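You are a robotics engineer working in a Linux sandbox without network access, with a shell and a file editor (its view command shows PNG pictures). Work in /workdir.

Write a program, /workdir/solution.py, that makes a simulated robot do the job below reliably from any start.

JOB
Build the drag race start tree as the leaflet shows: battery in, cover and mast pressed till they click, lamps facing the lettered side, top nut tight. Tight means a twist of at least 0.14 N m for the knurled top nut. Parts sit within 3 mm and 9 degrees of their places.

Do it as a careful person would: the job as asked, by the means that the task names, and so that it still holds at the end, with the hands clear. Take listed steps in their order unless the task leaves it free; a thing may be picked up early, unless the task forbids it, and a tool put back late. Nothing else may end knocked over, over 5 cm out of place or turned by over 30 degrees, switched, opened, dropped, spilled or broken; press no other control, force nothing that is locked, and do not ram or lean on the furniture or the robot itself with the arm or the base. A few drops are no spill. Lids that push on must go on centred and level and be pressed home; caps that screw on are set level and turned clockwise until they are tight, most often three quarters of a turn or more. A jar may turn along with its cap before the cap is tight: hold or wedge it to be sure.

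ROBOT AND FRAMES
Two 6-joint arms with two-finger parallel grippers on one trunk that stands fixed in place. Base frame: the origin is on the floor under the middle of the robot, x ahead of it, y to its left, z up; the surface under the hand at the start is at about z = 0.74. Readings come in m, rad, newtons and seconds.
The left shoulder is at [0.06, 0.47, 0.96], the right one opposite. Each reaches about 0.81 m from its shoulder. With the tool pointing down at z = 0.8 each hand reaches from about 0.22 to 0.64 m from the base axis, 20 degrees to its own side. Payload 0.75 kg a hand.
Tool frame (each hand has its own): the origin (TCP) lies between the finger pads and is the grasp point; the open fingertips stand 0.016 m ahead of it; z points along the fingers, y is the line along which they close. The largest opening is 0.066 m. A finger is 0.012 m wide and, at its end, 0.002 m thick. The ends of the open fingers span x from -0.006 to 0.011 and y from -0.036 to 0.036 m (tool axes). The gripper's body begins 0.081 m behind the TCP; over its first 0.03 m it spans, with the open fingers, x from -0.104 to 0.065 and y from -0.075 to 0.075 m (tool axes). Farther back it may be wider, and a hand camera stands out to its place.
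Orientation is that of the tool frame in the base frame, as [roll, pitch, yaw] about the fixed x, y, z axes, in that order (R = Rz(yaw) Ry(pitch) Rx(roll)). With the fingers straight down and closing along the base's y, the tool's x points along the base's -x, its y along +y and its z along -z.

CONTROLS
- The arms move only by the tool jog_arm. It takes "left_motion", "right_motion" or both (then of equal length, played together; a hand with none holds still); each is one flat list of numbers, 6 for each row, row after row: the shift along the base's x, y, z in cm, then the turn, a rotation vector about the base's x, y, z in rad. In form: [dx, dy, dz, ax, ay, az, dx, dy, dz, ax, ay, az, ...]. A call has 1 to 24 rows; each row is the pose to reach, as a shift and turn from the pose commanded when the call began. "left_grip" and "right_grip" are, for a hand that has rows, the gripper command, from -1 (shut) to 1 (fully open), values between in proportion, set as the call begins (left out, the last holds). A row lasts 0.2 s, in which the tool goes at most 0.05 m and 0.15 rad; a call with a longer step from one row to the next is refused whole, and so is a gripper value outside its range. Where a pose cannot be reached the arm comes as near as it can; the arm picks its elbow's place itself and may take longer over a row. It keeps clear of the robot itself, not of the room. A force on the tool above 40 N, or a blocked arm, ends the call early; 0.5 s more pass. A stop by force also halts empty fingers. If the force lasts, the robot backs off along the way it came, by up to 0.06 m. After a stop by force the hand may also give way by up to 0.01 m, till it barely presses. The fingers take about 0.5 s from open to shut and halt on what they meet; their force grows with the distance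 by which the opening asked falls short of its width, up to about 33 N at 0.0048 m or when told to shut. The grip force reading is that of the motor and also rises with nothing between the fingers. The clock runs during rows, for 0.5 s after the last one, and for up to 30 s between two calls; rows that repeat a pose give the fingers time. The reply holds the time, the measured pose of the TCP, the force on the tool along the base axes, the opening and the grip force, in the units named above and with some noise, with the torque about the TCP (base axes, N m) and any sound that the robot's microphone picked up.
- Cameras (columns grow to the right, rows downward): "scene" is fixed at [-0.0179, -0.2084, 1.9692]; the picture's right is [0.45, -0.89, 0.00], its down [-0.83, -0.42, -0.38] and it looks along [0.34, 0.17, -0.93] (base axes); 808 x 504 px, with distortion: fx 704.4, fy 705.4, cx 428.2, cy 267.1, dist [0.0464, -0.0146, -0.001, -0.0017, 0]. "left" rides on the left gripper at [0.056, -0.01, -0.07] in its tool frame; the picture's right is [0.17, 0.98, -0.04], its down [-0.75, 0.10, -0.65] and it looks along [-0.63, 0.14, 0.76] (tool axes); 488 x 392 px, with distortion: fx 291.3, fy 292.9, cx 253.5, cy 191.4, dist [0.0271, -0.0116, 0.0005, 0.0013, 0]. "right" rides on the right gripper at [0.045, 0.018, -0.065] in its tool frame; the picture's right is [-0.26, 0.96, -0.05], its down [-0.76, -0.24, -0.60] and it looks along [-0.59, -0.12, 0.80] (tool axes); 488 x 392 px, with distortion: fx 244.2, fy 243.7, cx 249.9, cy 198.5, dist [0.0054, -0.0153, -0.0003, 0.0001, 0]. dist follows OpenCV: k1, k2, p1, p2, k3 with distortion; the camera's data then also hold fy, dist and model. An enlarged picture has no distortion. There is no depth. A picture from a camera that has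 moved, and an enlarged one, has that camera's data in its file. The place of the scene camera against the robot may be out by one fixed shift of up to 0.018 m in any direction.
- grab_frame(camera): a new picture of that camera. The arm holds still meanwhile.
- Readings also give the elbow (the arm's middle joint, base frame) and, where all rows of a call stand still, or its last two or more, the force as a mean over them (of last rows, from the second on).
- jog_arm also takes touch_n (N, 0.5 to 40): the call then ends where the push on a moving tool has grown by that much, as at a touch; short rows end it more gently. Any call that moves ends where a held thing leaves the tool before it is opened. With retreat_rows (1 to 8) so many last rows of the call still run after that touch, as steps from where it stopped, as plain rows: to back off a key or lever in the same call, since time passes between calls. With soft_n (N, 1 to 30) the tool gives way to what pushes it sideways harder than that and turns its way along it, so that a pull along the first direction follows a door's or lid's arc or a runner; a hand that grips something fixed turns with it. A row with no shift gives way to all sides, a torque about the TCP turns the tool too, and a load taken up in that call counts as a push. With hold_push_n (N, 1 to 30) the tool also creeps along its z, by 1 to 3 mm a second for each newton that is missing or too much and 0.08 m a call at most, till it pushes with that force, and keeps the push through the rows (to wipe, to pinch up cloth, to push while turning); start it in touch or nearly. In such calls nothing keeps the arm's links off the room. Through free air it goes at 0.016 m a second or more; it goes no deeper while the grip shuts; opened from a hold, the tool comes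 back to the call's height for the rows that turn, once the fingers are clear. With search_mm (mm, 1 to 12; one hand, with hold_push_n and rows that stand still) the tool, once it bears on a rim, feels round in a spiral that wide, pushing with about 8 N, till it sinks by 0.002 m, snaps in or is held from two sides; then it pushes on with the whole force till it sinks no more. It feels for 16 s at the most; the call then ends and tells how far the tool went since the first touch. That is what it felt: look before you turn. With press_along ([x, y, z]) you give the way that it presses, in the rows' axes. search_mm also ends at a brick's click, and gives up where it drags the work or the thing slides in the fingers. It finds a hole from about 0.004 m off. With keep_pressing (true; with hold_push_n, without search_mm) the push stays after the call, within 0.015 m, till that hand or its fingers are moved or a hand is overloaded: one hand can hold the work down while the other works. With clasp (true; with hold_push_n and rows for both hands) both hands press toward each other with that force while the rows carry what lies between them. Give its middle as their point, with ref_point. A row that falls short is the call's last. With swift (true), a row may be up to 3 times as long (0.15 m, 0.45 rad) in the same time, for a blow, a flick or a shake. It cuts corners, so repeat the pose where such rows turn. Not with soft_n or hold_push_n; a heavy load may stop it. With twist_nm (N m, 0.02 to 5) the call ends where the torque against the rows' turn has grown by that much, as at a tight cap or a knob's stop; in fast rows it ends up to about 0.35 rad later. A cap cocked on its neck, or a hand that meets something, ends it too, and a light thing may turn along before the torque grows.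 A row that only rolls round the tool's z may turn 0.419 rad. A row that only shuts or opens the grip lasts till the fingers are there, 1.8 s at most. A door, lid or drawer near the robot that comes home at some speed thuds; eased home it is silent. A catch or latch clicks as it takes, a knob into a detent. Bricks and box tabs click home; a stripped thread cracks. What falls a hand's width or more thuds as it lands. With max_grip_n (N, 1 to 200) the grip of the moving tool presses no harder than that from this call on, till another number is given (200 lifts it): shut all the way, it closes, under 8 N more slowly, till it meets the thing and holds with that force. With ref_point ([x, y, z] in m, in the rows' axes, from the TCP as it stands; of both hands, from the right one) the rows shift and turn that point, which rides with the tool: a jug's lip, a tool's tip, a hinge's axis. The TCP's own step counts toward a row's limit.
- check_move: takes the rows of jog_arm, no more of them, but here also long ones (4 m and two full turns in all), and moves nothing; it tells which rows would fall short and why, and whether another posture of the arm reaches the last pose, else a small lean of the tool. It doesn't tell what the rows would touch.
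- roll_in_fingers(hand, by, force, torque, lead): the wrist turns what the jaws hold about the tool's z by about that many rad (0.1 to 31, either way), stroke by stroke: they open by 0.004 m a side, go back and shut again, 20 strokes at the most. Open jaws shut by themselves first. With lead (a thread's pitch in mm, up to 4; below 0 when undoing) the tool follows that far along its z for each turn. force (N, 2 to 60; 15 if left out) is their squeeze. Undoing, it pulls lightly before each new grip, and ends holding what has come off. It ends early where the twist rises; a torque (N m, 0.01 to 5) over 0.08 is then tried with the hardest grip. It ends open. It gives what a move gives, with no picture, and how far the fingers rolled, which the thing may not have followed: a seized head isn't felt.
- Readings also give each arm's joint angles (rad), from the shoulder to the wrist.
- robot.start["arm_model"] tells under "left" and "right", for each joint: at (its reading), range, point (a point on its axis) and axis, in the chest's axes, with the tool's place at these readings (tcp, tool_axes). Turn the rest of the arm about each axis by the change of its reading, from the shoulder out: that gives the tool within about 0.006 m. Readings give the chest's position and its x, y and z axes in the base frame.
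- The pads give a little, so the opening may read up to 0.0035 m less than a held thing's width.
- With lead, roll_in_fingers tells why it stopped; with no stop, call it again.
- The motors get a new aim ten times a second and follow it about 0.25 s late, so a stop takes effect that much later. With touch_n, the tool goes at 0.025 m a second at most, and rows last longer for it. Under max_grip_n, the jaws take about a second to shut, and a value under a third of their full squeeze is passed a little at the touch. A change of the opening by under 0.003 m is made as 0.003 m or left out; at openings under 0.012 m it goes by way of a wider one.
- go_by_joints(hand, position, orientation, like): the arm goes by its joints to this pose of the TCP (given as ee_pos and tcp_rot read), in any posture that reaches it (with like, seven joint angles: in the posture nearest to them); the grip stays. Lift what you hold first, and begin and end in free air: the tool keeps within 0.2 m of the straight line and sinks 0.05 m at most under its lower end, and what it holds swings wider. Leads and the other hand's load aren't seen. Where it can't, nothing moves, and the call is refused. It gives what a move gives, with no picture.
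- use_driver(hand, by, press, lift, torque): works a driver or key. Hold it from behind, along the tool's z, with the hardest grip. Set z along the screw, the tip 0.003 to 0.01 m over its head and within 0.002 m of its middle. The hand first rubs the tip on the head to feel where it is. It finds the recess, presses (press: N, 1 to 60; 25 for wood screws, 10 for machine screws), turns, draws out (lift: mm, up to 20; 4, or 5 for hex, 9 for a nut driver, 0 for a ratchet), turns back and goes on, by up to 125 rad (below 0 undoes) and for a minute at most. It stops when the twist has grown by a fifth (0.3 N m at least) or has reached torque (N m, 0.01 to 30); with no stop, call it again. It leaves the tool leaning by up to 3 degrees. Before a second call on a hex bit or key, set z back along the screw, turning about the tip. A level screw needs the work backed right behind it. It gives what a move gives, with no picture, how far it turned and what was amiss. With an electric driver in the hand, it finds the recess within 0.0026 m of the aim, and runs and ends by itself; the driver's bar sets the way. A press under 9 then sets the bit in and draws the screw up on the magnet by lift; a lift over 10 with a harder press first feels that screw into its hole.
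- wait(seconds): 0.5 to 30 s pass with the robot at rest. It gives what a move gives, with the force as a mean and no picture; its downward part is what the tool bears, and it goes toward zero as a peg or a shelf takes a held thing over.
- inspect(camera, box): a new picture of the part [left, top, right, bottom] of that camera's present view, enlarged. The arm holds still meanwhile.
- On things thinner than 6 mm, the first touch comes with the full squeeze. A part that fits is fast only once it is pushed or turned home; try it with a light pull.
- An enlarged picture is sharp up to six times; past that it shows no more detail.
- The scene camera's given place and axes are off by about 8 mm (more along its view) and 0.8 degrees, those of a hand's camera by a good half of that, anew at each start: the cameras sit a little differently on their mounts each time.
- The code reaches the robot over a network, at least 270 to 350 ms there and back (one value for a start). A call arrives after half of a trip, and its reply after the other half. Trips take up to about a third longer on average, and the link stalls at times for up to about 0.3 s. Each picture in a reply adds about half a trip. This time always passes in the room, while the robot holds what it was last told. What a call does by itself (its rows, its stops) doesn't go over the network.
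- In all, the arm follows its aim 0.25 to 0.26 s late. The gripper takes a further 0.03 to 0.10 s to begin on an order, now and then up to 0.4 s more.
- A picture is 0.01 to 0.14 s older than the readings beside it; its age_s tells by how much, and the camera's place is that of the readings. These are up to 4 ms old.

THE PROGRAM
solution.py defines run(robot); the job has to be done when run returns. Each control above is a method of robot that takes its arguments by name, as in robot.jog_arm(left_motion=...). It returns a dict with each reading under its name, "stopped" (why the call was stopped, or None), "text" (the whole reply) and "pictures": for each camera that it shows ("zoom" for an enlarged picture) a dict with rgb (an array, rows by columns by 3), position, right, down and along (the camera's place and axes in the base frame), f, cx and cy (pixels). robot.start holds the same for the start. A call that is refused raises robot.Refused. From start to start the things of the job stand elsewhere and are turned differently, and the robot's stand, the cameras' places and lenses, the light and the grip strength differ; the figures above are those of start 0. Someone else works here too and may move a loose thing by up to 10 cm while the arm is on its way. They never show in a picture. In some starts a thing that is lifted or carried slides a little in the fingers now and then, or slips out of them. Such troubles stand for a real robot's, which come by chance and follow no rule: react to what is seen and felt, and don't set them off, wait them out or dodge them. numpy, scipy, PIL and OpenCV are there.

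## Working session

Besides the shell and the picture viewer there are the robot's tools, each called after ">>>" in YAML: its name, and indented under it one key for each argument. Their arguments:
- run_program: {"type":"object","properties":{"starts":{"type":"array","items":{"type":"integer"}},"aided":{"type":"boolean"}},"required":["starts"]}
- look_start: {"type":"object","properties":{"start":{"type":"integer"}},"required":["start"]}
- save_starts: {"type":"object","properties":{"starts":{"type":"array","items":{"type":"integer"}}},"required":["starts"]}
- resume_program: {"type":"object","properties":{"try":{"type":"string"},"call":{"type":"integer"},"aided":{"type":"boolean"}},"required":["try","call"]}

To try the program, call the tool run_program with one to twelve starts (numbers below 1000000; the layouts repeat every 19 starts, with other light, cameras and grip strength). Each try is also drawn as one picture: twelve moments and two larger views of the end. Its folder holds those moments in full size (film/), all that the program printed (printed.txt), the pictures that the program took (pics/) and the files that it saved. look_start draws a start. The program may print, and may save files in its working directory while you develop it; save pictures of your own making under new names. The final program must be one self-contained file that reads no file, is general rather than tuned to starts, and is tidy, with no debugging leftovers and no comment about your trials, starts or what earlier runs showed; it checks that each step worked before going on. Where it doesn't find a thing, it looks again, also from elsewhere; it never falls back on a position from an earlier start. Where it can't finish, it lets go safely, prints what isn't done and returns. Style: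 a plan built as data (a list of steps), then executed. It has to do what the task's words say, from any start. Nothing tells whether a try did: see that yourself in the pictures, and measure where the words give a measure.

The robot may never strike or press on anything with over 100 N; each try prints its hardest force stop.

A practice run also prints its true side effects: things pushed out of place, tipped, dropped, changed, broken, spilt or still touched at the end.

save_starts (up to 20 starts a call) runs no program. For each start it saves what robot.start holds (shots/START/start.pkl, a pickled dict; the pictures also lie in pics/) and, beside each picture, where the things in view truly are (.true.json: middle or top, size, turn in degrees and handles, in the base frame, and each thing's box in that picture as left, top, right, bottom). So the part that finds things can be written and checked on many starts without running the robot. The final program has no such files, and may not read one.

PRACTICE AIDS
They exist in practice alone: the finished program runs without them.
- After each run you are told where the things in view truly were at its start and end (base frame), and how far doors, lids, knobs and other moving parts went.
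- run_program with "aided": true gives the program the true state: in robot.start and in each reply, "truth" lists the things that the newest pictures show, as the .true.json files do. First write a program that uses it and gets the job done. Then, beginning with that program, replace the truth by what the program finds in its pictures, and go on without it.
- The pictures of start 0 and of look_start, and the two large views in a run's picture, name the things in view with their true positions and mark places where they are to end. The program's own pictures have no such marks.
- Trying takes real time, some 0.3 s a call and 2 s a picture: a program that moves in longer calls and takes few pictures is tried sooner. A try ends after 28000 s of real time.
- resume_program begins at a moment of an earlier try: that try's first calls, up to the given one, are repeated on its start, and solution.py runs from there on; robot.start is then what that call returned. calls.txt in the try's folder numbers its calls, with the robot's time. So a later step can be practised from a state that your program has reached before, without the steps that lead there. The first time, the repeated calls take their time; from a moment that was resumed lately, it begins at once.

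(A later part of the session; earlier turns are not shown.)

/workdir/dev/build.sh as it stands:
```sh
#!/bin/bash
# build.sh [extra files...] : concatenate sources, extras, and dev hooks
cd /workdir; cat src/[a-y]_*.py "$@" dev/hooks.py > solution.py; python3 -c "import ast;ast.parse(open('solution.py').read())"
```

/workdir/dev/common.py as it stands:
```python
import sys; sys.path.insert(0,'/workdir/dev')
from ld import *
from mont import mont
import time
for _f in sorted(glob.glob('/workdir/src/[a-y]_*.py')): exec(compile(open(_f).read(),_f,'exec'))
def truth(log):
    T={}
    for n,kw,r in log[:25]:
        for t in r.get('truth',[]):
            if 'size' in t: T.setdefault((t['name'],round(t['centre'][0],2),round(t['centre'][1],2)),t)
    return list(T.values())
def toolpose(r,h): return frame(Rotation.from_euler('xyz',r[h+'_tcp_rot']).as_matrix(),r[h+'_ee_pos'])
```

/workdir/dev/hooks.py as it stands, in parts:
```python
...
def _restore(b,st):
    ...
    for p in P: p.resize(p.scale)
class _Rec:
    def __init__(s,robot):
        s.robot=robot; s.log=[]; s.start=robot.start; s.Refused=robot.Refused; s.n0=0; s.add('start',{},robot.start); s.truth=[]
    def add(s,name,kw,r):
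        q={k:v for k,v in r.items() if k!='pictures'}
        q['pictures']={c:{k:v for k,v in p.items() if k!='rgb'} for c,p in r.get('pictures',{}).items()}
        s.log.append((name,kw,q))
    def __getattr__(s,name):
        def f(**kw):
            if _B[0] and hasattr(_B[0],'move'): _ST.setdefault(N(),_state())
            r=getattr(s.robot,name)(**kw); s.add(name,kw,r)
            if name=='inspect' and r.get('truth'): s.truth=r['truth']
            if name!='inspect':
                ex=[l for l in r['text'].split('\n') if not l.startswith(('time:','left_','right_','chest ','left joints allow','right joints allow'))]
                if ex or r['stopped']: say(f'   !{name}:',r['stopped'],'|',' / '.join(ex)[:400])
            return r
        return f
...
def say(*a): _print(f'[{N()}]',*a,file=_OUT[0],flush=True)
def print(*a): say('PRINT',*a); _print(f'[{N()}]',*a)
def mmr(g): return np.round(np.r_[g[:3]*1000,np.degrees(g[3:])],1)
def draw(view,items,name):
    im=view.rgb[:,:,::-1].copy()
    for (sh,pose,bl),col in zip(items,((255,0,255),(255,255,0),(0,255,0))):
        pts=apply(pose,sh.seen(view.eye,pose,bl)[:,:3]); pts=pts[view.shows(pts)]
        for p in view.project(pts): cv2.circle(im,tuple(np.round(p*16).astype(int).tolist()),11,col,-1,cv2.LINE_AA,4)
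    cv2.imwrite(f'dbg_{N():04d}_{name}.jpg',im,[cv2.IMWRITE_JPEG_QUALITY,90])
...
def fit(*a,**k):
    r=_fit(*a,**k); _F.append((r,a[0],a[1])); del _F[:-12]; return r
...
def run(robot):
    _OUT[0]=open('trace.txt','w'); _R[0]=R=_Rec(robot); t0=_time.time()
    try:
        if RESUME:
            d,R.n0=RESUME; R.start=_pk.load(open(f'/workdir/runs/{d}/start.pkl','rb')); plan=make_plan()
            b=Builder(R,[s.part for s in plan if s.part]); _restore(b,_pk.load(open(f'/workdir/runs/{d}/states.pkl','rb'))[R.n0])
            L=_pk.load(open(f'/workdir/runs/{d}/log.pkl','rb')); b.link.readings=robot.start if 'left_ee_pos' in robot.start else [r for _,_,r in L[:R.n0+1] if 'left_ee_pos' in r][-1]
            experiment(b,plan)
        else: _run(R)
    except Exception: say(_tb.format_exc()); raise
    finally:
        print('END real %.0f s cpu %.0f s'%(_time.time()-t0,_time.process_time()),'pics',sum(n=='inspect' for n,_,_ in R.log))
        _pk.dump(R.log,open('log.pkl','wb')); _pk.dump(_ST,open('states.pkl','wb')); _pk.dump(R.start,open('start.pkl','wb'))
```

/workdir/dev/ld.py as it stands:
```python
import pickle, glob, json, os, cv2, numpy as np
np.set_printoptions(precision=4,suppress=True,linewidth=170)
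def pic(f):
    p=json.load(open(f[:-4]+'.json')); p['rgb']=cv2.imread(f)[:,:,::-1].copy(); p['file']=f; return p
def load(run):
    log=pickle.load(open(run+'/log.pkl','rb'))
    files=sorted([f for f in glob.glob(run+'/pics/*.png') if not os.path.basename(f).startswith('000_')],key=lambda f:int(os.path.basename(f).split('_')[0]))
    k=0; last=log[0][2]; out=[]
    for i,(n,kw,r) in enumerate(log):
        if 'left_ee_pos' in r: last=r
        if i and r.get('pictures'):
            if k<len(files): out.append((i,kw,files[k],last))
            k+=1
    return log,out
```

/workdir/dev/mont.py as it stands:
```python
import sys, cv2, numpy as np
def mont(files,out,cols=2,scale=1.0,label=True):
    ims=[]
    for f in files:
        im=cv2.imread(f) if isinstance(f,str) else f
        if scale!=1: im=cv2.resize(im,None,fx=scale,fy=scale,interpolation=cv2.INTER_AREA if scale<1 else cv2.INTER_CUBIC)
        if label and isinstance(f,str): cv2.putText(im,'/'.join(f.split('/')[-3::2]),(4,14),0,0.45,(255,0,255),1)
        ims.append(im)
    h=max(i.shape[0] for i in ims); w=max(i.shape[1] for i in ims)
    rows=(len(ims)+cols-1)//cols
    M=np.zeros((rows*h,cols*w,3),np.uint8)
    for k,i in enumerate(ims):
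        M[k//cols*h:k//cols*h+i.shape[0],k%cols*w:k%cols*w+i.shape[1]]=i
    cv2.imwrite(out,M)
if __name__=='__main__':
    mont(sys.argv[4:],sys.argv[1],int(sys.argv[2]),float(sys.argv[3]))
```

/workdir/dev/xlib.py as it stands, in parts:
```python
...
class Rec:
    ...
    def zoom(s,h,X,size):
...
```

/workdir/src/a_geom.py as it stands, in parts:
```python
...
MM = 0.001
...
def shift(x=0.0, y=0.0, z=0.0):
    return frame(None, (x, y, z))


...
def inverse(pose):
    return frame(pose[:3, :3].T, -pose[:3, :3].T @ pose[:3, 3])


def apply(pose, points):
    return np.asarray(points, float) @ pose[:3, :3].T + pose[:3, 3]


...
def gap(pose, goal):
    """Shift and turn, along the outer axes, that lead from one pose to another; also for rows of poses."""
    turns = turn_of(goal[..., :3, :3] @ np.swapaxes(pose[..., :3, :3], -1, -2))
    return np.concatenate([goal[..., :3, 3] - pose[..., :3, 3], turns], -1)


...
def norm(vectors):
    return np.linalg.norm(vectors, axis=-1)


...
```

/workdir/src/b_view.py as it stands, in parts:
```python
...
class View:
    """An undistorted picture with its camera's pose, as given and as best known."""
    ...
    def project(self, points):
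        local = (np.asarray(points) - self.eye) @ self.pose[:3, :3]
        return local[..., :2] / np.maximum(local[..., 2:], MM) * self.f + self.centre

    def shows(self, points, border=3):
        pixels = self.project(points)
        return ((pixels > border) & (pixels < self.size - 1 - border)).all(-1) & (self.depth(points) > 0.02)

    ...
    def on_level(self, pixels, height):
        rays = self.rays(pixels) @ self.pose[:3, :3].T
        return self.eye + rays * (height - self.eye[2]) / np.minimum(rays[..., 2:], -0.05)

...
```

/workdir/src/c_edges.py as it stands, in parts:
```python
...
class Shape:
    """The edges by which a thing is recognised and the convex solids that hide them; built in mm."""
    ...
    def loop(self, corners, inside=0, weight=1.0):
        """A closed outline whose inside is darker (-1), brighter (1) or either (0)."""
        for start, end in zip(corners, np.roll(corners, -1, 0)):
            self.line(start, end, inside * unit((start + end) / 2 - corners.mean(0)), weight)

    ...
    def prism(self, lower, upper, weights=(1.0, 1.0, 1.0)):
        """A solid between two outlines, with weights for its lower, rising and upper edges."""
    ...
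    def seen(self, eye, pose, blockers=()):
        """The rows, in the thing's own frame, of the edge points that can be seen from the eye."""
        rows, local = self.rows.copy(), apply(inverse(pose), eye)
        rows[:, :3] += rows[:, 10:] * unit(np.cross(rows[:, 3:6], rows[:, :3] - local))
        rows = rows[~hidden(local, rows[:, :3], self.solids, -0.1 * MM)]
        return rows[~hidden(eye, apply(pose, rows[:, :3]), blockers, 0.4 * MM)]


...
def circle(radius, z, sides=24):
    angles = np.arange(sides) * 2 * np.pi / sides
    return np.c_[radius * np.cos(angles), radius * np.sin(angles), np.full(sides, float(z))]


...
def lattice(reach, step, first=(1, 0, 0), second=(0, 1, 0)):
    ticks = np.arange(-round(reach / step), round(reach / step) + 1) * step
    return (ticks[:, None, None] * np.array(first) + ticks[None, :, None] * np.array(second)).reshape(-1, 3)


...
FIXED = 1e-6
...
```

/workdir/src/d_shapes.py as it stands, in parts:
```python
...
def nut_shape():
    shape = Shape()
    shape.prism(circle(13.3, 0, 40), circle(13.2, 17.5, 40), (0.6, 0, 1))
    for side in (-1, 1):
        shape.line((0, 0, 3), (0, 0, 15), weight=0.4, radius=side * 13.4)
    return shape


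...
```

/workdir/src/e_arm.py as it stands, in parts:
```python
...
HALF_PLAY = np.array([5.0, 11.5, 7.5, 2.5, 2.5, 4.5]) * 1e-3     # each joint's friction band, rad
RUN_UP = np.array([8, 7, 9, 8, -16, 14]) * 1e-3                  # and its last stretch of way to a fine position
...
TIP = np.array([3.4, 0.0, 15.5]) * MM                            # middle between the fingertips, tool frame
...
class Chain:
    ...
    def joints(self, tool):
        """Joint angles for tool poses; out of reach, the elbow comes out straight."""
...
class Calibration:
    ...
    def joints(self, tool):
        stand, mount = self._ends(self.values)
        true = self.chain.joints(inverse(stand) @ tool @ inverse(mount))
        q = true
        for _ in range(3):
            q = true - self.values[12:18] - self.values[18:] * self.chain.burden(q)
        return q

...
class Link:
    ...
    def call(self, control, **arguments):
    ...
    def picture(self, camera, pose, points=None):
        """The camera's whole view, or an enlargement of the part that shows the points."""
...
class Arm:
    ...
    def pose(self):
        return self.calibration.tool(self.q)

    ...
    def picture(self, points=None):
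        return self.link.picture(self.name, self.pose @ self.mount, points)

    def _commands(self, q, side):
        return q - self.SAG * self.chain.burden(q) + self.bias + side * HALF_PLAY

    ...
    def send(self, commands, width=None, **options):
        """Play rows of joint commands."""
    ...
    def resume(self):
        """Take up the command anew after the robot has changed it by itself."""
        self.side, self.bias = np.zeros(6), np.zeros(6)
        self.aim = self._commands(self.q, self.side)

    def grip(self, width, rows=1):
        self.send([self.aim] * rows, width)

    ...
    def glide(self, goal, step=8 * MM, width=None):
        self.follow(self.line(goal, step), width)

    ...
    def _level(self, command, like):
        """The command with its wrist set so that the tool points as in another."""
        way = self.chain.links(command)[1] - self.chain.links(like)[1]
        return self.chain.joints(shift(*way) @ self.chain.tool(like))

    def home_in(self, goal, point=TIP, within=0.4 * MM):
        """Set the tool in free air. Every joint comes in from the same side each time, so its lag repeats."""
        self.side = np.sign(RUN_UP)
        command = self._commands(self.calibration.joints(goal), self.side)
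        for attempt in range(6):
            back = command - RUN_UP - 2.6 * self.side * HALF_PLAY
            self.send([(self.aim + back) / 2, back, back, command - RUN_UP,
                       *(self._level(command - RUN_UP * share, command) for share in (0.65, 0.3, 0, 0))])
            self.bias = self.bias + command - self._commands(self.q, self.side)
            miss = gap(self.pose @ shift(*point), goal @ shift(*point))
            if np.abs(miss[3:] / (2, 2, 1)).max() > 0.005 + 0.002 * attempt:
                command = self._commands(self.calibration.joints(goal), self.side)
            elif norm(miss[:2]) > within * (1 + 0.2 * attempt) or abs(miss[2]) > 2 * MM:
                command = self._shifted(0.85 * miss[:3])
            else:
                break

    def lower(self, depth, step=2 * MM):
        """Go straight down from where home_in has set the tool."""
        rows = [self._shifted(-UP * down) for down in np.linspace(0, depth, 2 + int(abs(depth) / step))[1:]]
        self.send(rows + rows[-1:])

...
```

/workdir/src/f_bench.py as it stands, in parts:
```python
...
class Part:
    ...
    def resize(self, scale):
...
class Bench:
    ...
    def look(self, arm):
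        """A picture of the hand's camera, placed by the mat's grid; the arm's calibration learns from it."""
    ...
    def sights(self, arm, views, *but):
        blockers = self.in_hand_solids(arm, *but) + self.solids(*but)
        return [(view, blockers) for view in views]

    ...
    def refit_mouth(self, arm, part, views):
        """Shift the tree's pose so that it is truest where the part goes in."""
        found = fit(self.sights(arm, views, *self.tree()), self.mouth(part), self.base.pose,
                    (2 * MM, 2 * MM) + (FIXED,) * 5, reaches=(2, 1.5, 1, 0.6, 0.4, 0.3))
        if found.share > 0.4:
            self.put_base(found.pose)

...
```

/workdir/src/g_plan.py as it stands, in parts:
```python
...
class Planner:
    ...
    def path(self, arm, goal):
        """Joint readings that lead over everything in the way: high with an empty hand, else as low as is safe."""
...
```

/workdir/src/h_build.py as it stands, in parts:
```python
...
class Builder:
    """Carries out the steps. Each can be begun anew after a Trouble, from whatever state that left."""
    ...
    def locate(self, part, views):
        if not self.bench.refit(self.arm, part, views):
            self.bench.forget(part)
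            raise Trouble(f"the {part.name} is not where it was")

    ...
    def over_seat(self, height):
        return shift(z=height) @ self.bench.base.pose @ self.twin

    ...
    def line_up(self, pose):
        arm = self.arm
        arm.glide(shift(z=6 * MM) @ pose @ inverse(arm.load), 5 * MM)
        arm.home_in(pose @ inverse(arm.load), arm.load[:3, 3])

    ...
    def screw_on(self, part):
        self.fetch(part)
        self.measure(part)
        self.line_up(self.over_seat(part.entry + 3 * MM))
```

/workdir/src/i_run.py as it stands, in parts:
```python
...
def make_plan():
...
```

View /workdir/tmp/m.png

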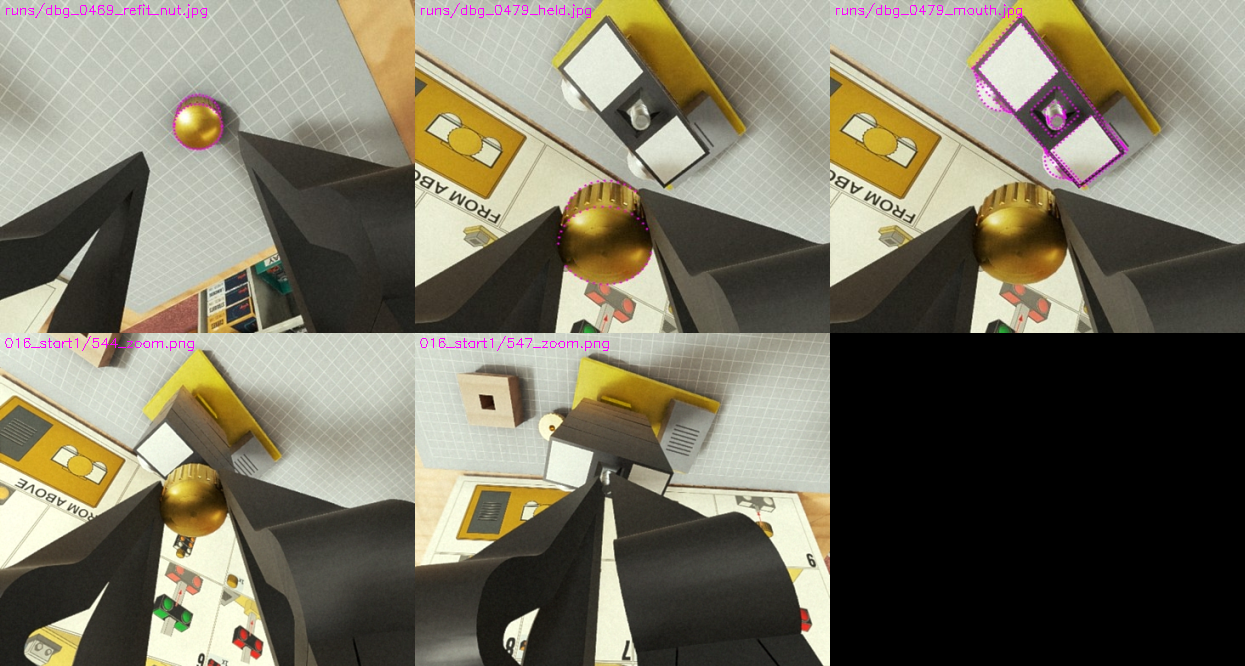

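```bash
cd /workdir && tail -4 runs/016_start1/calls.txt | cut -c1-150; cat > dev/e1.py <<'E'
RESUME=('016_start1',490)
def experiment(b,plan):
    part=plan[-1].part
    arm=b.arm; bench=b.bench
    arm.resume(); arm.grip(0.04,2); bench.held=None
    arm.glide(shift(z=0.04)@arm.pose)
    p=apply(bench.stand,[0.461,-0.302,0.759]); p[2]=0.017
    part.pose=None
    arm.glide(shift(0.03,-0.075,0)@arm.pose)
    arm.glide(shift(0,0,-0.04)@arm.pose)
    v=bench.look(arm)
    arm.picture(p+lattice(0.022,0.022))
    arm.glide(shift(0,0,0.04)@arm.pose)
    arm.glide(shift(-0.01,0.075,0)@arm.pose)
    v=bench.look(arm)
    arm.picture(apply(bench.base.pose,part.seat[:3,3])+lattice(0.015,0.015))
E
dev/build.sh dev/e1.py
```

```text
488 1033.8 s jog_arm
489 1034.1 s inspect
490 1090.8 s roll_in_fingers
491 1091.3 s inspect
```

>>> resume_program:
  try: "016_start1"
  call: 490

```text
start 1: the program ran to its end; ended at 1109 s after 10 calls; force stops 0; side effects: none; picture: runs/017_start1/film.png
truly, at the start (base frame, m): start tree base middle [0.464, -0.212, 0.768], turned 68.0 degrees; block battery middle [0.264, -0.178, 0.758], turned 173.0 degrees; red lamp pod middle [0.488, -0.027, 0.759], turned -131.0 degrees; green lamp pod middle [0.364, -0.122, 0.759], turned 171.0 degrees; amber lamp pod middle [0.426, 0.048, 0.759], turned -131.0 degrees; amber lamp pod middle [0.307, 0.054, 0.759], turned -141.0 degrees; amber lamp pod middle [0.3, -0.055, 0.759], turned -66.0 degrees; white lamp pod middle [0.353, -0.307, 0.759], turned -1.0 degrees; battery cover middle [0.348, -0.202, 0.76], turned -29.0 degrees; square mast middle [0.429, -0.354, 0.833], turned -100.0 degrees; knurled top nut middle [0.364, -0.024, 0.759], turned 11.0 degrees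; boxed car middle [0.328, -0.501, 0.762], turned -68.0 degrees; start tree leaflet middle [0.636, -0.24, 0.88], turned -99.0 degrees; flat teal box left side middle [0.346, -0.666, 0.749], turned to 0.0 degrees (shut 90.0, open 0.0); flat teal box left back ear middle [0.435, -0.682, 0.749], turned to 0.0 degrees (shut 90.0, open 0.0); flat teal box left lid wing middle [0.521, -0.706, 0.749], turned to 0.0 degrees (shut 90.0, open 0.0)
truly, at the end (base frame, m): start tree base middle [0.464, -0.212, 0.768], turned 68.0 degrees; red lamp pod middle [0.456, -0.241, 0.797], turned 69.0 degrees; green lamp pod middle [0.457, -0.241, 0.818], turned 69.0 degrees; amber lamp pod middle [0.457, -0.241, 0.839], turned 68.0 degrees; amber lamp pod middle [0.457, -0.241, 0.881], turned 67.0 degrees; amber lamp pod middle [0.456, -0.241, 0.86], turned 67.0 degrees; white lamp pod middle [0.457, -0.241, 0.902], turned 67.0 degrees; battery cover middle [0.479, -0.175, 0.778], turned 69.0 degrees; square mast middle [0.453, -0.239, 0.846], turned -22.0 degrees; knurled top nut middle [0.461, -0.302, 0.759], turned -5.0 degrees; start tree leaflet middle [0.636, -0.24, 0.88], turned -99.0 degrees; boxed car middle [0.328, -0.501, 0.762], turned -68.0 degrees; model workshop leaflet middle [0.824, -0.396, 0.88], turned 80.0 degrees
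truly, parts that move: flat teal box left side turns from 90 (shut) to 0 (open) degrees: 0 at the start, 0 to 0 on the way, 0 at the end; flat teal box left back ear turns from 90 (shut) to 0 (open) degrees: 0 at the start, 0 to 0 on the way, 0 at the end; flat teal box left lid wing turns from 90 (shut) to 0 (open) degrees: 0 at the start, 0 to 0 on the way, 0 at the end; flat teal box left front ear turns from 90 (shut) to 0 (open) degrees: -0 at the start, -0 to -0 on the way, -0 at the end
[500] END real 47 s cpu 1 s pics 4
```

```bash
cd /workdir && R=$(ls -dt runs/* | head -1); python3 dev/mont.py tmp/m.png 2 1 $(ls $R/pics/*.png | tail -4)
```

```text
(no output)
```

View /workdir/tmp/m.png

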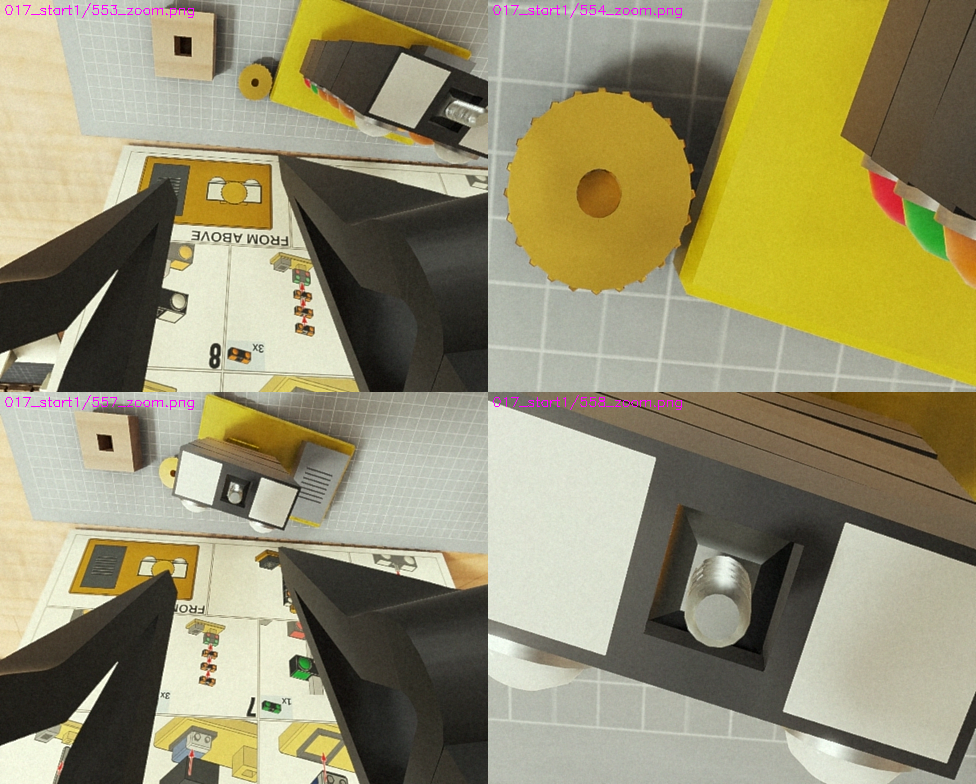

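```bash
cd /workdir && python3 - <<'E'
import json,glob
for s in (1,0,2,3,4):
    T={}
    for f in glob.glob(f'shots/{s}/pics/*.true.json')+glob.glob(f'shots/{s}/*.true.json'):
        d=json.load(open(f))
        for t in (d if isinstance(d,list) else d.get('things',d.get('truth',[]))):
            if 'size' in t: T[t['name']]=t['size']
    print(s,{k:v for k,v in T.items() if any(w in k for w in ('nut','mast','cover','base','red lamp','block batt'))})
E
sed -n 1,60p src/b_view.py; cat dev/t8.py | head -66
```

```text
1 {'start tree base': [0.14, 0.08, 0.038], 'block battery': [0.026, 0.048, 0.017], 'red lamp pod': [0.058, 0.029, 0.021], 'battery cover': [0.039, 0.061, 0.023], 'square mast': [0.012, 0.012, 0.158], 'knurled top nut': [0.027, 0.027, 0.02]}
0 {'start tree base': [0.141, 0.08, 0.038], 'block battery': [0.027, 0.049, 0.018], 'red lamp pod': [0.058, 0.029, 0.021], 'battery cover': [0.039, 0.062, 0.023], 'square mast': [0.012, 0.012, 0.16], 'knurled top nut': [0.027, 0.027, 0.02]}
2 {'start tree base': [0.129, 0.074, 0.035], 'block battery': [0.024, 0.045, 0.016], 'red lamp pod': [0.054, 0.027, 0.019], 'battery cover': [0.036, 0.057, 0.021], 'square mast': [0.011, 0.011, 0.147], 'knurled top nut': [0.025, 0.025, 0.018]}
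3 {'start tree base': [0.14, 0.08, 0.038], 'block battery': [0.026, 0.048, 0.017], 'red lamp pod': [0.058, 0.029, 0.021], 'battery cover': [0.039, 0.061, 0.023], 'square mast': [0.012, 0.012, 0.158], 'knurled top nut': [0.027, 0.027, 0.02]}
4 {'start tree base': [0.146, 0.083, 0.04], 'block battery': [0.028, 0.05, 0.018], 'red lamp pod': [0.06, 0.03, 0.022], 'battery cover': [0.041, 0.064, 0.024], 'square mast': [0.012, 0.012, 0.165], 'knurled top nut': [0.028, 0.028, 0.021]}

# ---------------------------------------------------------------- pictures and the mat's grid

GRID = 10 * MM


class View:
    """An undistorted picture with its camera's pose, as given and as best known."""

    def __init__(self, picture):
        self.rgb = np.ascontiguousarray(picture["rgb"]).astype(np.uint8)
        self.size = np.array(self.rgb.shape[1::-1])
        self.f = float(picture["f"])
        self.centre = np.array([picture["cx"], picture["cy"]], float) - 0.5
        self.lens = np.array([[self.f, 0, self.centre[0]], [0, self.f, self.centre[1]], [0, 0, 1]])
        axes = np.column_stack([picture[key] for key in ("right", "down", "along")])
        self.given = frame(Rotation.from_matrix(axes).as_matrix(), picture["position"])
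        self.pose = self.given.copy()
        self.cache = {}

    @property
    def eye(self):
        return self.pose[:3, 3]

    def depth(self, points):
        return (np.asarray(points) - self.eye) @ self.pose[:3, 2]

    def project(self, points):
        local = (np.asarray(points) - self.eye) @ self.pose[:3, :3]
        return local[..., :2] / np.maximum(local[..., 2:], MM) * self.f + self.centre

    def shows(self, points, border=3):
        pixels = self.project(points)
        return ((pixels > border) & (pixels < self.size - 1 - border)).all(-1) & (self.depth(points) > 0.02)

    def rays(self, pixels):
        pixels = np.asarray(pixels, float)
        return np.concatenate([(pixels - self.centre) / self.f, np.ones(pixels.shape[:-1] + (1,))], -1)

    def on_level(self, pixels, height):
        rays = self.rays(pixels) @ self.pose[:3, :3].T
        return self.eye + rays * (height - self.eye[2]) / np.minimum(rays[..., 2:], -0.05)

    def pixels_per_mm(self, point):
        return self.f * MM / max(float(self.depth(point)), 0.02)

    def colours(self, points):
        return sample(self.rgb, self.project(points)).astype(float)


def sample(image, pixels, mode=cv2.INTER_LINEAR):
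    flat = np.asarray(pixels, np.float32).reshape(-1, pixels.shape[-2], 2)
    values = cv2.remap(image, flat, None, mode, borderMode=cv2.BORDER_REPLICATE)
    return values.reshape(pixels.shape[:-1] + image.shape[2:])


def grid_lines(view):
    """Rays to points on thin bright lines, the lines' normals, and their width as an angle."""
    above = view.eye[2]
    sigma = float(np.clip(0.35 * MM * view.f / above, 0.9, 2.5))
exec(open('dev/common.py').read()); exec(open('dev/pshapes.py').read())
import inspect
log,ps=load('runs/006_start1'); T=truth(log)
P=pickle.load(open('tmp/scene1.pkl','rb')); mat=upright([0.4,-0.15,0.749],np.radians(-99.6))
SV=[View(pic(p[2])) for p in ps if p[1]['camera']=='scene' and 'box' in p[1]]+[View(pic(f)) for f in sorted(glob.glob('runs/003_start1/pics/*zoom.png'))[:11]]
for v in SV: v.pose=P
F=dict(base=base_shape,pod=pod_shape,cover=cover_shape,battery=battery_shape,nut=nut_shape,mast=mast_shape)
objs=[]
for t in T:
    k=t['name'].split()[-1]
    if k not in F: continue
    O=upright(np.r_[t['centre'][:2],0.749]+[0.004,-0.015,0],np.radians(t['yaw'])); sh=F[k]()
    v=max(SV[:-11],key=lambda v:v.shows(apply(O,sh.rows[:,:3]),20).mean())
    O=seek(v,sh,O,0.008,0.05); f=fit([(v,()) for v in SV],sh,O,ON_TABLE); objs.append([k,f.pose]); print(k,f.share)
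world=sum((F[k]().placed(O) for k,O in objs),Shape())
HV=[]
for run,sl in (('004',slice(0,39)),('005',slice(22,40))):
    for p in load(f'runs/{run}_start1')[1][sl]:
        if 'box' not in p[1]: continue
        v=View(pic(p[2]))
        if p[1]['box']==[0,0,488,392]:
            g=grid_pose(grid_lines(v,0.749),inverse(mat)@v.given); last=None
            if g is None: continue
            v.pose=mat@g[0]; off=lattice(0.04,GRID,mat[:3,0],mat[:3,1]); sc=matches(v,world,np.eye(4),off,1.2,count=300)
            v.pose[:3,3]-=off[sc.argmax()]; print(p[2][-12:],np.sort(sc)[-2:],gap(v.given,v.pose)[:3])
            last=v.pose
        if last is None: continue
        v.pose=last; v.file=p[2]; HV.append(v)
out=[]
for k,fn in F.items():
    par={n:p.default+np.random.rand()*3e-2 for n,p in inspect.signature(fn).parameters.items()}; names=list(par)
    ob=[o for o in objs if o[0]==k]
    for reach in (2.5,2,1.5,1.5,1,1,.7,.5,.4,.3):
        sh=fn(**par); D=[]
        for n in names:
            D.append((fn(**{**par,n:par[n]+1e-5}).rows-sh.rows)/1e-5)
        H=np.eye(len(names)+3*len(ob))*0.5; b=np.zeros(len(H))
        sh2=sh.placed(); sh2.rows[:,9]=np.arange(len(sh.rows))
        for j,o in enumerate(ob):
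            for v in SV+HV:
                rows=sh2.seen(v.eye,o[1]); rows=rows[v.shows(apply(o[1],rows[:,:3]),5)]
                if len(rows)<5: continue
                idx=rows[:,9].astype(int); pts=apply(o[1],rows[:,:3]); den=v.pixels_per_mm(pts.mean(0))
                if den<2: continue
                px,nn,sg=outline(v,rows,o[1]); span=max(1.5,reach*den); miss,dis=edge_offsets(v,without_grid(v,den),px,nn,sg,span)
                side=unit(np.cross(rows[:,3:6],rows[:,:3]-apply(inverse(o[1]),v.eye)))
                J=np.zeros((len(rows),len(H)))
                dd=lambda m:((v.project(pts+1e-3*m)-px)*nn).sum(1)/1e-3
                for i,d in enumerate(D): J[:,i]=dd((d[idx,:3]+d[idx,10:]*side)@o[1][:3,:3].T)
                c=len(names)+3*j
                J[:,c]=dd(np.array([MM,0,0])); J[:,c+1]=dd(np.array([0,MM,0])); J[:,c+2]=dd(np.cross(UP,pts-o[1][:3,3])*0.02)
                w=dis/(1+(miss/(0.5*span))**2)**2
                H+=J.T*w@J; b+=J.T@(w*miss)
        st=np.linalg.solve(H,b)
        for n,d in zip(names,st): par[n]+=d
        for j,o in enumerate(ob):
            d=st[len(names)+3*j:]; o[1]=nudged(o[1],np.array([d[0]*MM,d[1]*MM,0,0,0,d[2]*0.02]))
    print(k,{n:round(float(x),2) for n,x in par.items()})
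    out+=[fn(**par).placed(o[1]) for o in ob]
world=sum(out,Shape()); ims=[]
for v in HV:
    if any(x in v.file for x in ('005_start1/pics/064','005_start1/pics/076','005_start1/pics/082','005_start1/pics/088','005_start1/pics/106','005_start1/pics/081')):
        im=v.rgb[:,:,::-1].copy()
        for p in v.project(world.seen(v.eye,np.eye(4))[:,:3]): cv2.circle(im,tuple(np.round(p*16).astype(int).clip(-1e5,1e5).astype(int).tolist()),12,(255,0,255),-1,cv2.LINE_AA,4)
        ims.append(im)
mont(ims,'tmp/a.png',3)
```

```bash
cd /workdir && cat > dev/rs.py <<'E'
# offline: restore the builder's state at a call of a run
exec(open('/workdir/dev/common.py').read()); _src=open('/workdir/dev/hooks.py').read(); exec(_src[:_src.index('class _Rec')]); exec(_src[_src.index('def mmr'):_src.index('def draw')])
class _Fake:
    def __init__(s,st): s.start=st
def at(run,n):
    run='/workdir/runs/'+run; plan=make_plan(); b=Builder(_Fake(pickle.load(open(run+'/start.pkl','rb'))),[s.part for s in plan if s.part])
    ST=pickle.load(open(run+'/states.pkl','rb')); L=pickle.load(open(run+'/log.pkl','rb')); n0=min(ST)
    _restore(b,ST[min(n,max(ST))]); b.link.readings=[r for _,_,r in L[:n-n0+1] if 'left_ee_pos' in r][-1]
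    return b,plan
def view_at(run,n,b=None):
    b=b or at(run,n)[0]; run='/workdir/runs/'+run
    L=pickle.load(open(run+'/log.pkl','rb')); n0=min(pickle.load(open(run+'/states.pkl','rb')))
    files=sorted(glob.glob(run+'/pics/*zoom.png'),key=lambda f:int(os.path.basename(f).split('_')[0]))
    idx=[i+n0 for i,(c,_,_) in enumerate(L) if c=='inspect']; files=files[-len(idx):]
    v=View(pic(files[idx.index(n)])); cam=L[n-n0][1]['camera']
    v.pose=b.bench.scene if cam=='scene' else b.arm.pose@b.arm.mount
    return v
def over(v,items,zoom=1,crop=None):
    im=cv2.resize(v.rgb[:,:,::-1],None,fx=zoom,fy=zoom,interpolation=cv2.INTER_CUBIC)
    for pts,col in zip(items,((255,0,255),(255,255,0),(0,255,0))):
        for p in (v.project(pts[v.shows(pts)])+0.5)*zoom-0.5: cv2.circle(im,tuple(np.round(p*16).astype(int).tolist()),14,col,-1,cv2.LINE_AA,4)
    if crop is not None:
        c=((v.project(items[0].mean(0))+0.5)*zoom).astype(int); im=im[max(c[1]-crop,0):c[1]+crop,max(c[0]-crop,0):c[0]+crop]
    return im
E
cat > dev/t22.py <<'E'
exec(open('dev/rs.py').read())
b,plan=at('017_start1',496); v=view_at('017_start1',496,b); print(b.bench.base.scale)
px=np.array([[113,88],[113,293],[18,190],[207,190]])
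hsv=cv2.cvtColor(cv2.GaussianBlur(v.rgb,(0,0),0.8),cv2.COLOR_RGB2HSV)
m=((hsv[...,1]>115)&(hsv[...,0]<24)).astype(np.uint8); m[:,209:]=0
c=max(cv2.findContours(m,cv2.RETR_EXTERNAL,cv2.CHAIN_APPROX_NONE)[0],key=len)[:,0]
P=v.on_level(c,0.0197)[:,:2]; r=norm(P-(P.min(0)+P.max(0))/2)*1000; print(np.percentile(r,[5,25,50,75,95]),np.ptp(P,axis=0))
ims=[]
for run,n in (('016_start1',479),('012_start1',484)):
    b,plan=at(run,n); v=view_at(run,n,b); p=b.bench.held; T=b.arm.pose@b.arm.load; print(b.arm.load[:3,3])
    ims.append(over(v,[apply(T,p.shape.seen(v.eye,T)[:,:3])],3.5,260))
mont(ims,'tmp/m.png',2)
E
python3 dev/t22.py
```

```text
1.0028397669332287
[10.52 12.23 13.12 14.08 14.9 ] [0.03 0.03]
[-0.    0.    0.02]
[ 0.   -0.    0.02]
```

View /workdir/tmp/m.png

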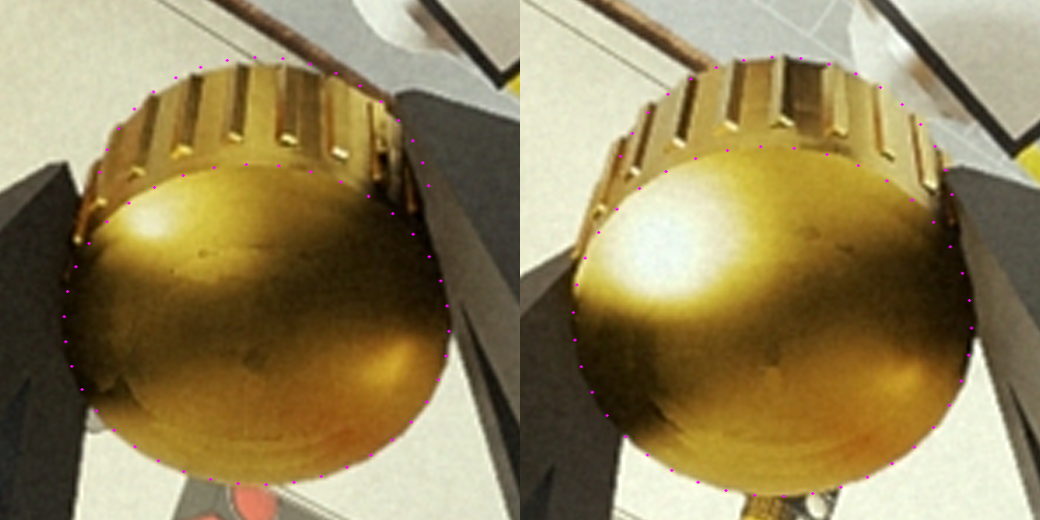

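```bash
cd /workdir && cat > dev/t22.py <<'E'
exec(open('dev/rs.py').read())
b,plan=at('017_start1',496); v=view_at('017_start1',496,b)
c=v.on_level(np.array([112,190.]),0.0197)
for R in (12.6,12.9):
    sh=Shape(0.5); sh.loop(circle(R,0,120)); f=fit([(v,())],sh,shift(*c),(MM,MM,FIXED,0.05,0.05,FIXED,0.1)); print(R*f.scale,f.share,mmr(gap(shift(*c),f.pose)))
S=[]
for run,n in (('016_start1',479),('012_start1',484)):
    b,plan=at(run,n); v=view_at(run,n,b); b0,_=at(run,n-1); S.append((b,v,b0.arm.load))
for R,h,r2 in product((12.8,13.0,13.2),(15,16,17),(0,0.3)):
    sh=Shape(); sh.prism(circle(R+0.1,0,48),circle(R-r2,h,48),(1,0,1)); out=[]
    for b,v,l0 in S:
        T=b.arm.pose; f=fit(b.bench.sights(b.arm,[v],b.bench.held),sh,T@b.arm.load,(3*MM,MM,5*MM,0.01,0.01,0.01,FIXED),T[:3,:3])
        out+=['%.2f'%f.share,mmr(gap(l0,inverse(T)@f.pose))[:5]]
    print(R,h,r2,*out)
E
python3 dev/t22.py
```

```text
13.504408381910888 0.8505456559360027 [ 0.5 -0.1  0.   0.9 -2.5 -0. ]
13.504475627945551 0.8505538350592057 [ 0.5 -0.1  0.   0.9 -2.5 -0. ]
12.8 15 0 0.52 [-0.3 -0.1  0.8 -0.1 -0.4] 0.48 [ 0.4  0.1 -1.  -0.  -1.7]
12.8 15 0.3 0.48 [ 0.   0.2 -0.  -0.  -0.6] 0.52 [ 0.4  0.1 -0.7  0.2 -1.8]
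12.8 16 0 0.49 [-0.3  0.2  0.9 -0.1 -0.6] 0.88 [ 1.3  0.3 -3.2  0.3 -1.9]
12.8 16 0.3 0.51 [ 0.   0.3  0.3  0.  -0.8] 0.59 [ 0.5  0.1 -0.8  0.4 -2.2]
12.8 17 0 0.87 [ 0.9  0.4 -1.7 -0.1 -1.1] 0.88 [ 1.   0.2 -1.9  0.3 -2.2]
12.8 17 0.3 0.64 [ 0.6  0.7 -1.4  0.2 -1.1] 0.76 [ 1.4  0.4 -3.   0.6 -2.9]
13.0 15 0 0.46 [-0.6  0.1  1.2  0.  -0.8] 0.44 [ 0.1 -0.1 -0.2  0.4 -2.2]
13.0 15 0.3 0.50 [-0.5 -0.   0.8 -0.  -0.6] 0.56 [ 0.4 -0.  -1.   0.2 -1.8]
13.0 16 0 0.85 [ 0.5  0.4 -1.7 -0.2 -0.7] 0.92 [ 0.9  0.1 -2.3  0.3 -1.7]
13.0 16 0.3 0.57 [-0.5  0.1  1.1  0.1 -0.8] 0.83 [ 1.3  0.2 -3.3  0.5 -2.3]
13.0 17 0 0.88 [ 0.3  0.2 -0.7 -0.2 -1. ] 0.89 [ 0.5 -0.1 -1.   0.4 -2. ]
13.0 17 0.3 0.70 [ 0.8  0.5 -1.6  0.  -1.3] 0.85 [ 1.   0.1 -2.1  0.5 -2.7]
13.2 15 0 0.40 [-0.9  0.2  1.7  0.1 -0.8] 0.46 [-0.  -0.3  0.   0.5 -2.2]
13.2 15 0.3 0.56 [-0.8 -0.   1.4 -0.2 -0.6] 0.52 [ 0.3 -0.2 -1.1  0.4 -1.7]
13.2 16 0 0.93 [ 0.   0.2 -0.9 -0.3 -0.6] 0.95 [ 0.4 -0.1 -1.3  0.4 -1.5]
13.2 16 0.3 0.50 [-0.3  0.3 -0.  -0.1 -0.9] 0.89 [ 0.8  0.  -2.4  0.5 -2.1]
13.2 17 0 0.91 [-0.4  0.   0.5 -0.2 -0.9] 0.90 [-0.1 -0.3  0.1  0.4 -1.9]
13.2 17 0.3 0.77 [ 0.5  0.3 -1.  -0.2 -1.2] 0.89 [ 0.5 -0.1 -1.1  0.5 -2.5]
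```

```bash
cd /workdir && sed -i 's/product((12.8,13.0,13.2),(15,16,17),(0,0.3))/product((13.4,13.5),(15,15.5,16,16.5),(0,))/; s/circle(R+0.1,0,48)/circle(R,0,48)/; s/sh,T@b.arm.load,(3/sh,T@l0,(3/; s/0.01,0.01,0.01,FIXED/0.01,0.03,0.01,FIXED/' dev/t22.py && python3 dev/t22.py
```

```text
13.504408381910888 0.8505456559360027 [ 0.5 -0.1  0.   0.9 -2.5 -0. ]
13.504475627945551 0.8505538350592057 [ 0.5 -0.1  0.   0.9 -2.5 -0. ]
13.4 15 0 0.73 [ 0.3  0.2 -1.8  0.  -0.2] 0.93 [ 0.6 -0.1 -1.9 -0.   0.7]
13.4 15.5 0 0.88 [-0.1  0.  -0.9 -0.1  0.6] 0.91 [ 0.4 -0.2 -1.1  0.   0.2]
13.4 16 0 0.88 [-0.4 -0.1 -0.1 -0.1  0.1] 0.93 [ 0.1 -0.2 -0.4  0.  -0.2]
13.4 16.5 0 0.91 [-0.7 -0.1  0.7 -0.1 -0.3] 0.91 [-0.1 -0.3  0.3  0.  -0.6]
13.5 15 0 0.80 [-0.   0.2 -1.7  0.1 -3. ] 0.93 [ 0.4 -0.2 -1.3 -0.   0.8]
13.5 15.5 0 0.83 [-0.3  0.  -0.5 -0.1  0.3] 0.93 [ 0.1 -0.3 -0.6  0.   0.3]
13.5 16 0 0.90 [-0.7 -0.1  0.4 -0.1  0.2] 0.93 [-0.1 -0.3  0.1  0.  -0.1]
13.5 16.5 0 0.89 [-1.  -0.2  1.2 -0.1 -0.2] 0.93 [-0.4 -0.4  0.8  0.1 -0.5]
```

```bash
cd /workdir && sed -i 's/shape.prism(circle(13.3, 0, 40), circle(13.2, 17.5, 40), (0.6, 0, 1))/shape.prism(circle(13.45, 0, 48), circle(13.45, 16, 48), (0.8, 0, 1))/; s/shape.line((0, 0, 3), (0, 0, 15), weight=0.4, radius=side \* 13.4)/shape.line((0, 0, 3), (0, 0, 15), weight=0.4, radius=side * 13.55)/' src/d_shapes.py && cat > dev/t23.py <<'E'
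exec(open('dev/rs.py').read()); np.set_printoptions(precision=1)
run,a,z=sys.argv[1],int(sys.argv[2]),int(sys.argv[3])
b0,_=at(run,a); 
for n in range(a,z+1):
    b,_=at(run,n); arm=b.arm
    print(n,mmr(gap(b.over_seat(0),arm.pose@arm.load)),'aim',(arm.aim-b0.arm.aim)*1000,'q',(arm.q-b0.arm.q)*1000,'lag',(arm.aim-arm.q)*1000)
E
python3 dev/t23.py 016_start1 480 488 | sed 's/  */ /g'
```

```text
480 [-0.5 -0.1 22.4 0.1 0.1 -0.4] aim [0. 0. 0. 0. 0. 0.] q [0. 0. 0. 0. 0. 0.] lag [ 3.9 -35.6 -4.8 6.1 1.2 0.4]
481 [-1. 0.7 15.7 0.2 0.4 0.1] aim [ 0.4 28.7 14.2 2. -21. -5.8] q [ 0. 7. 12. 4. -17. -9.] lag [ 4.3 -13.9 -2.7 4.1 -2.8 3.7]
482 [ 1.4 -0.2 15.2 0.2 0.1 -0.1] aim [ -1.8 29.7 12.8 2. -20.6 -7.9] q [ -4. 8. 12. 2. -23. -9.] lag [ 6.1 -13.9 -4. 6.1 3.6 1.5]
483 [-0.1 -0.9 14.8 0.2 0.3 0.1] aim [ 0.2 26.6 16.4 2. -21.2 -5.9] q [ -4. 5. 18. 4. -23. -14.] lag [ 8.1 -14. -6.4 4.1 3. 8.5]
484 [ 0.1 1. 16. 0.2 -0.1 0.1] aim [ 1.4 28. 11.9 1.9 -18.1 -4.6] q [ 1. 5. 14. 0. -24. -7.] lag [ 4.3 -12.6 -6.9 8.1 7.1 2.8]
485 [-0.6 -1.3 16.4 0.3 0.2 -0. ] aim [ -0. 26.2 15.9 2. -20.2 -6.1] q [ -4. 1. 19. 4. -21. -11.] lag [ 7.9 -10.4 -8. 4.1 2. 5.3]
486 [ 0.3 1.2 15.8 0.1 0.2 -0.1] aim [ 1.2 30.3 11.7 2. -20.2 -4.9] q [ 0. 10. 7. 2. -17. -5.] lag [ 5.1 -15.3 -0.2 6.1 -2. 0.5]
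487 [-0.9 0.9 11.1 0.1 0.2 -0.1] aim [ 1.2 33.4 20.6 2. -32.2 -5.2] q [ 1. 10. 23. 2. -33. -5.] lag [ 4.1 -12.3 -7.2 6.1 2. 0.2]
488 [-0.1 1.5 10.5 0.3 -0. -0.1] aim [ 1.2 36.6 29.4 2.1 -44.1 -5.6] q [ 1. 10. 25. 2. -40. -5.] lag [ 4.1 -9.1 -0.4 6.2 -2.9 -0.1]
```

```bash
cd /workdir && cat > dev/e1.py <<'E'
RESUME=('012_start1',466)
def experiment(b,plan):
    part=plan[-1].part
    b.screw_on(part)
    arm=b.arm; bench=b.bench
    for k in range(10):
        arm.lower(b.height-part.entry+3*MM,1.5*MM)
        if b.height<part.entry-2*MM:
            arm.lower(3*MM,1.5*MM); arm.lower(3*MM,1.5*MM)
            break
        arm.glide(shift(z=0.004)@arm.pose,2*MM)
        b.line_up(b.over_seat(part.entry+3*MM))
    bench.look(arm)
E
python3 - <<'E'
s=open('/workdir/src/e_arm.py').read()
a=s.index('        for attempt in range(6):\n            back'); b=s.index('    def lower(')
s=s[:a]+'''        for attempt in range(12):
            back = command - RUN_UP - 2.6 * self.side * HALF_PLAY
            self.send([(self.aim + back) / 2, back, back, command - RUN_UP,
                       *(self._level(command - RUN_UP * share, command) for share in (0.65, 0.3, 0, 0))])
            self.bias = self.bias + (command - self._commands(self.q, self.side)) / min(attempt + 1, 4)
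            miss = gap(self.pose @ shift(*point), goal @ shift(*point)) / (1 + 0.06 * attempt)
            if norm(miss[:2]) < within and abs(miss[2]) < 2 * MM and np.abs(miss[3:] / (2, 2, 1)).max() < 0.006:
                break
            command = self._commands(self.calibration.joints(goal), self.side)

'''+s[b:]
s=s.replace("point=TIP, within=0.4 * MM","point=TIP, within=0.5 * MM")
open('/workdir/src/e_arm.py','w').write(s)
E
dev/build.sh dev/e1.py
```

```text
(no output)
```

>>> resume_program:
  try: "012_start1"
  call: 466

```text
start 1: the program ran to its end; ended at 1023 s after 18 calls; force stops 0; side effects: tree nut is still touched; picture: runs/018_start1/film.png
truly, at the start (base frame, m): start tree base middle [0.464, -0.212, 0.768], turned 68.0 degrees; block battery middle [0.264, -0.178, 0.758], turned 173.0 degrees; red lamp pod middle [0.488, -0.027, 0.759], turned -131.0 degrees; green lamp pod middle [0.364, -0.122, 0.759], turned 171.0 degrees; amber lamp pod middle [0.426, 0.048, 0.759], turned -131.0 degrees; amber lamp pod middle [0.307, 0.054, 0.759], turned -141.0 degrees; amber lamp pod middle [0.3, -0.055, 0.759], turned -66.0 degrees; white lamp pod middle [0.353, -0.307, 0.759], turned -1.0 degrees; battery cover middle [0.348, -0.202, 0.76], turned -29.0 degrees; square mast middle [0.429, -0.354, 0.833], turned -100.0 degrees; knurled top nut middle [0.364, -0.024, 0.759], turned 11.0 degrees; boxed car middle [0.328, -0.501, 0.762], turned -68.0 degrees; start tree leaflet middle [0.636, -0.24, 0.88], turned -99.0 degrees; flat teal box left side middle [0.346, -0.666, 0.749], turned to 0.0 degrees (shut 90.0, open 0.0); flat teal box left back ear middle [0.435, -0.682, 0.749], turned to 0.0 degrees (shut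 90.0, open 0.0); flat teal box left lid wing middle [0.521, -0.706, 0.749], turned to 0.0 degrees (shut 90.0, open 0.0)
truly, at the end (base frame, m): start tree base middle [0.464, -0.212, 0.768], turned 68.0 degrees; red lamp pod middle [0.456, -0.241, 0.797], turned 69.0 degrees; green lamp pod middle [0.456, -0.241, 0.818], turned 69.0 degrees; amber lamp pod middle [0.457, -0.241, 0.839], turned 68.0 degrees; amber lamp pod middle [0.456, -0.241, 0.881], turned 67.0 degrees; amber lamp pod middle [0.456, -0.241, 0.86], turned 67.0 degrees; white lamp pod middle [0.456, -0.241, 0.902], turned 68.0 degrees; battery cover middle [0.479, -0.175, 0.778], turned 69.0 degrees; knurled top nut middle [0.453, -0.239, 0.928], turned -6.0 degrees; start tree leaflet middle [0.636, -0.24, 0.88], turned -99.0 degrees; boxed car middle [0.328, -0.501, 0.762], turned -68.0 degrees; model workshop leaflet middle [0.824, -0.396, 0.88], turned 80.0 degrees
truly, parts that move: flat teal box left side turns from 90 (shut) to 0 (open) degrees: 0 at the start, 0 to 0 on the way, 0 at the end; flat teal box left back ear turns from 90 (shut) to 0 (open) degrees: 0 at the start, 0 to 0 on the way, 0 at the end; flat teal box left lid wing turns from 90 (shut) to 0 (open) degrees: 0 at the start, 0 to 0 on the way, 0 at the end
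[484] END real 56 s cpu 3 s pics 4
```

```bash
cd /workdir && dev/tr | cut -c1-200 | grep -v learn
```

```text
[466] PICK nut right w26 tilt0 cost1.6
[469] refit nut True 0.96/65 [0.2 0.5 0. -0. -0. 4.2]
[472] home_in 2 calls [0.3 -0.6 0. -0.1 -0.1 -0.]
[475] picked w 24.4
[478] held nut 0.88/103 [0.5 -0.2 0.3 0.1 -0.1 0.]
[478] refit base True 0.58/1587 [-1.2 0.2 -0. -0. 0. 1.5]
[478] mouth 0.58/640 [0.2 0.1 -0.]
[480] home_in 1 calls [-0.3 -0.2 1.5 0. 0. 0.1]
[481] lower [-0.2 -0.1 9.3 0. 0. 0.1] F [1.6 -0.2 3.3] w 24.4
[482] lower [0.2 0.2 7. 0.1 -0. 0.1] F [0.8 -0.1 3.2] w 24.4
[483] lower [0.2 0.3 4.4 0.1 -0. 0.1] F [4.4 1.5 7.4] w 24.4
[484] PRINT END real 56 s cpu 3 s pics 4
```

```bash
cd /workdir && sed -i 's/(2 \* MM, 2 \* MM) + (FIXED,) \* 5, reaches/(2 * MM, 2 * MM, FIXED, FIXED, FIXED, 0.005, FIXED), reaches/' src/f_bench.py && cat >> dev/e1.py <<'E'
    for k in range(5):
        r=b.link.call('roll_in_fingers',hand=arm.name,by=6.0,force=15,lead=1.0,torque=0.2)
        say('q',arm.q,mmr(gap(b.over_seat(0),arm.pose@arm.load)),'w',arm.width*1000,'t',r['time'])
        v=bench.look(arm); p0=bench.base.pose; b.locate(bench.base,[v])
        say([(t['name'][-4:],t['centre'],t['yaw']) for t in b.link.robot.truth if 'nut' in t['name'] or 'tree base' in t['name']])
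        if r['stopped']: break
E
dev/build.sh dev/e1.py
```

```text
(no output)
```

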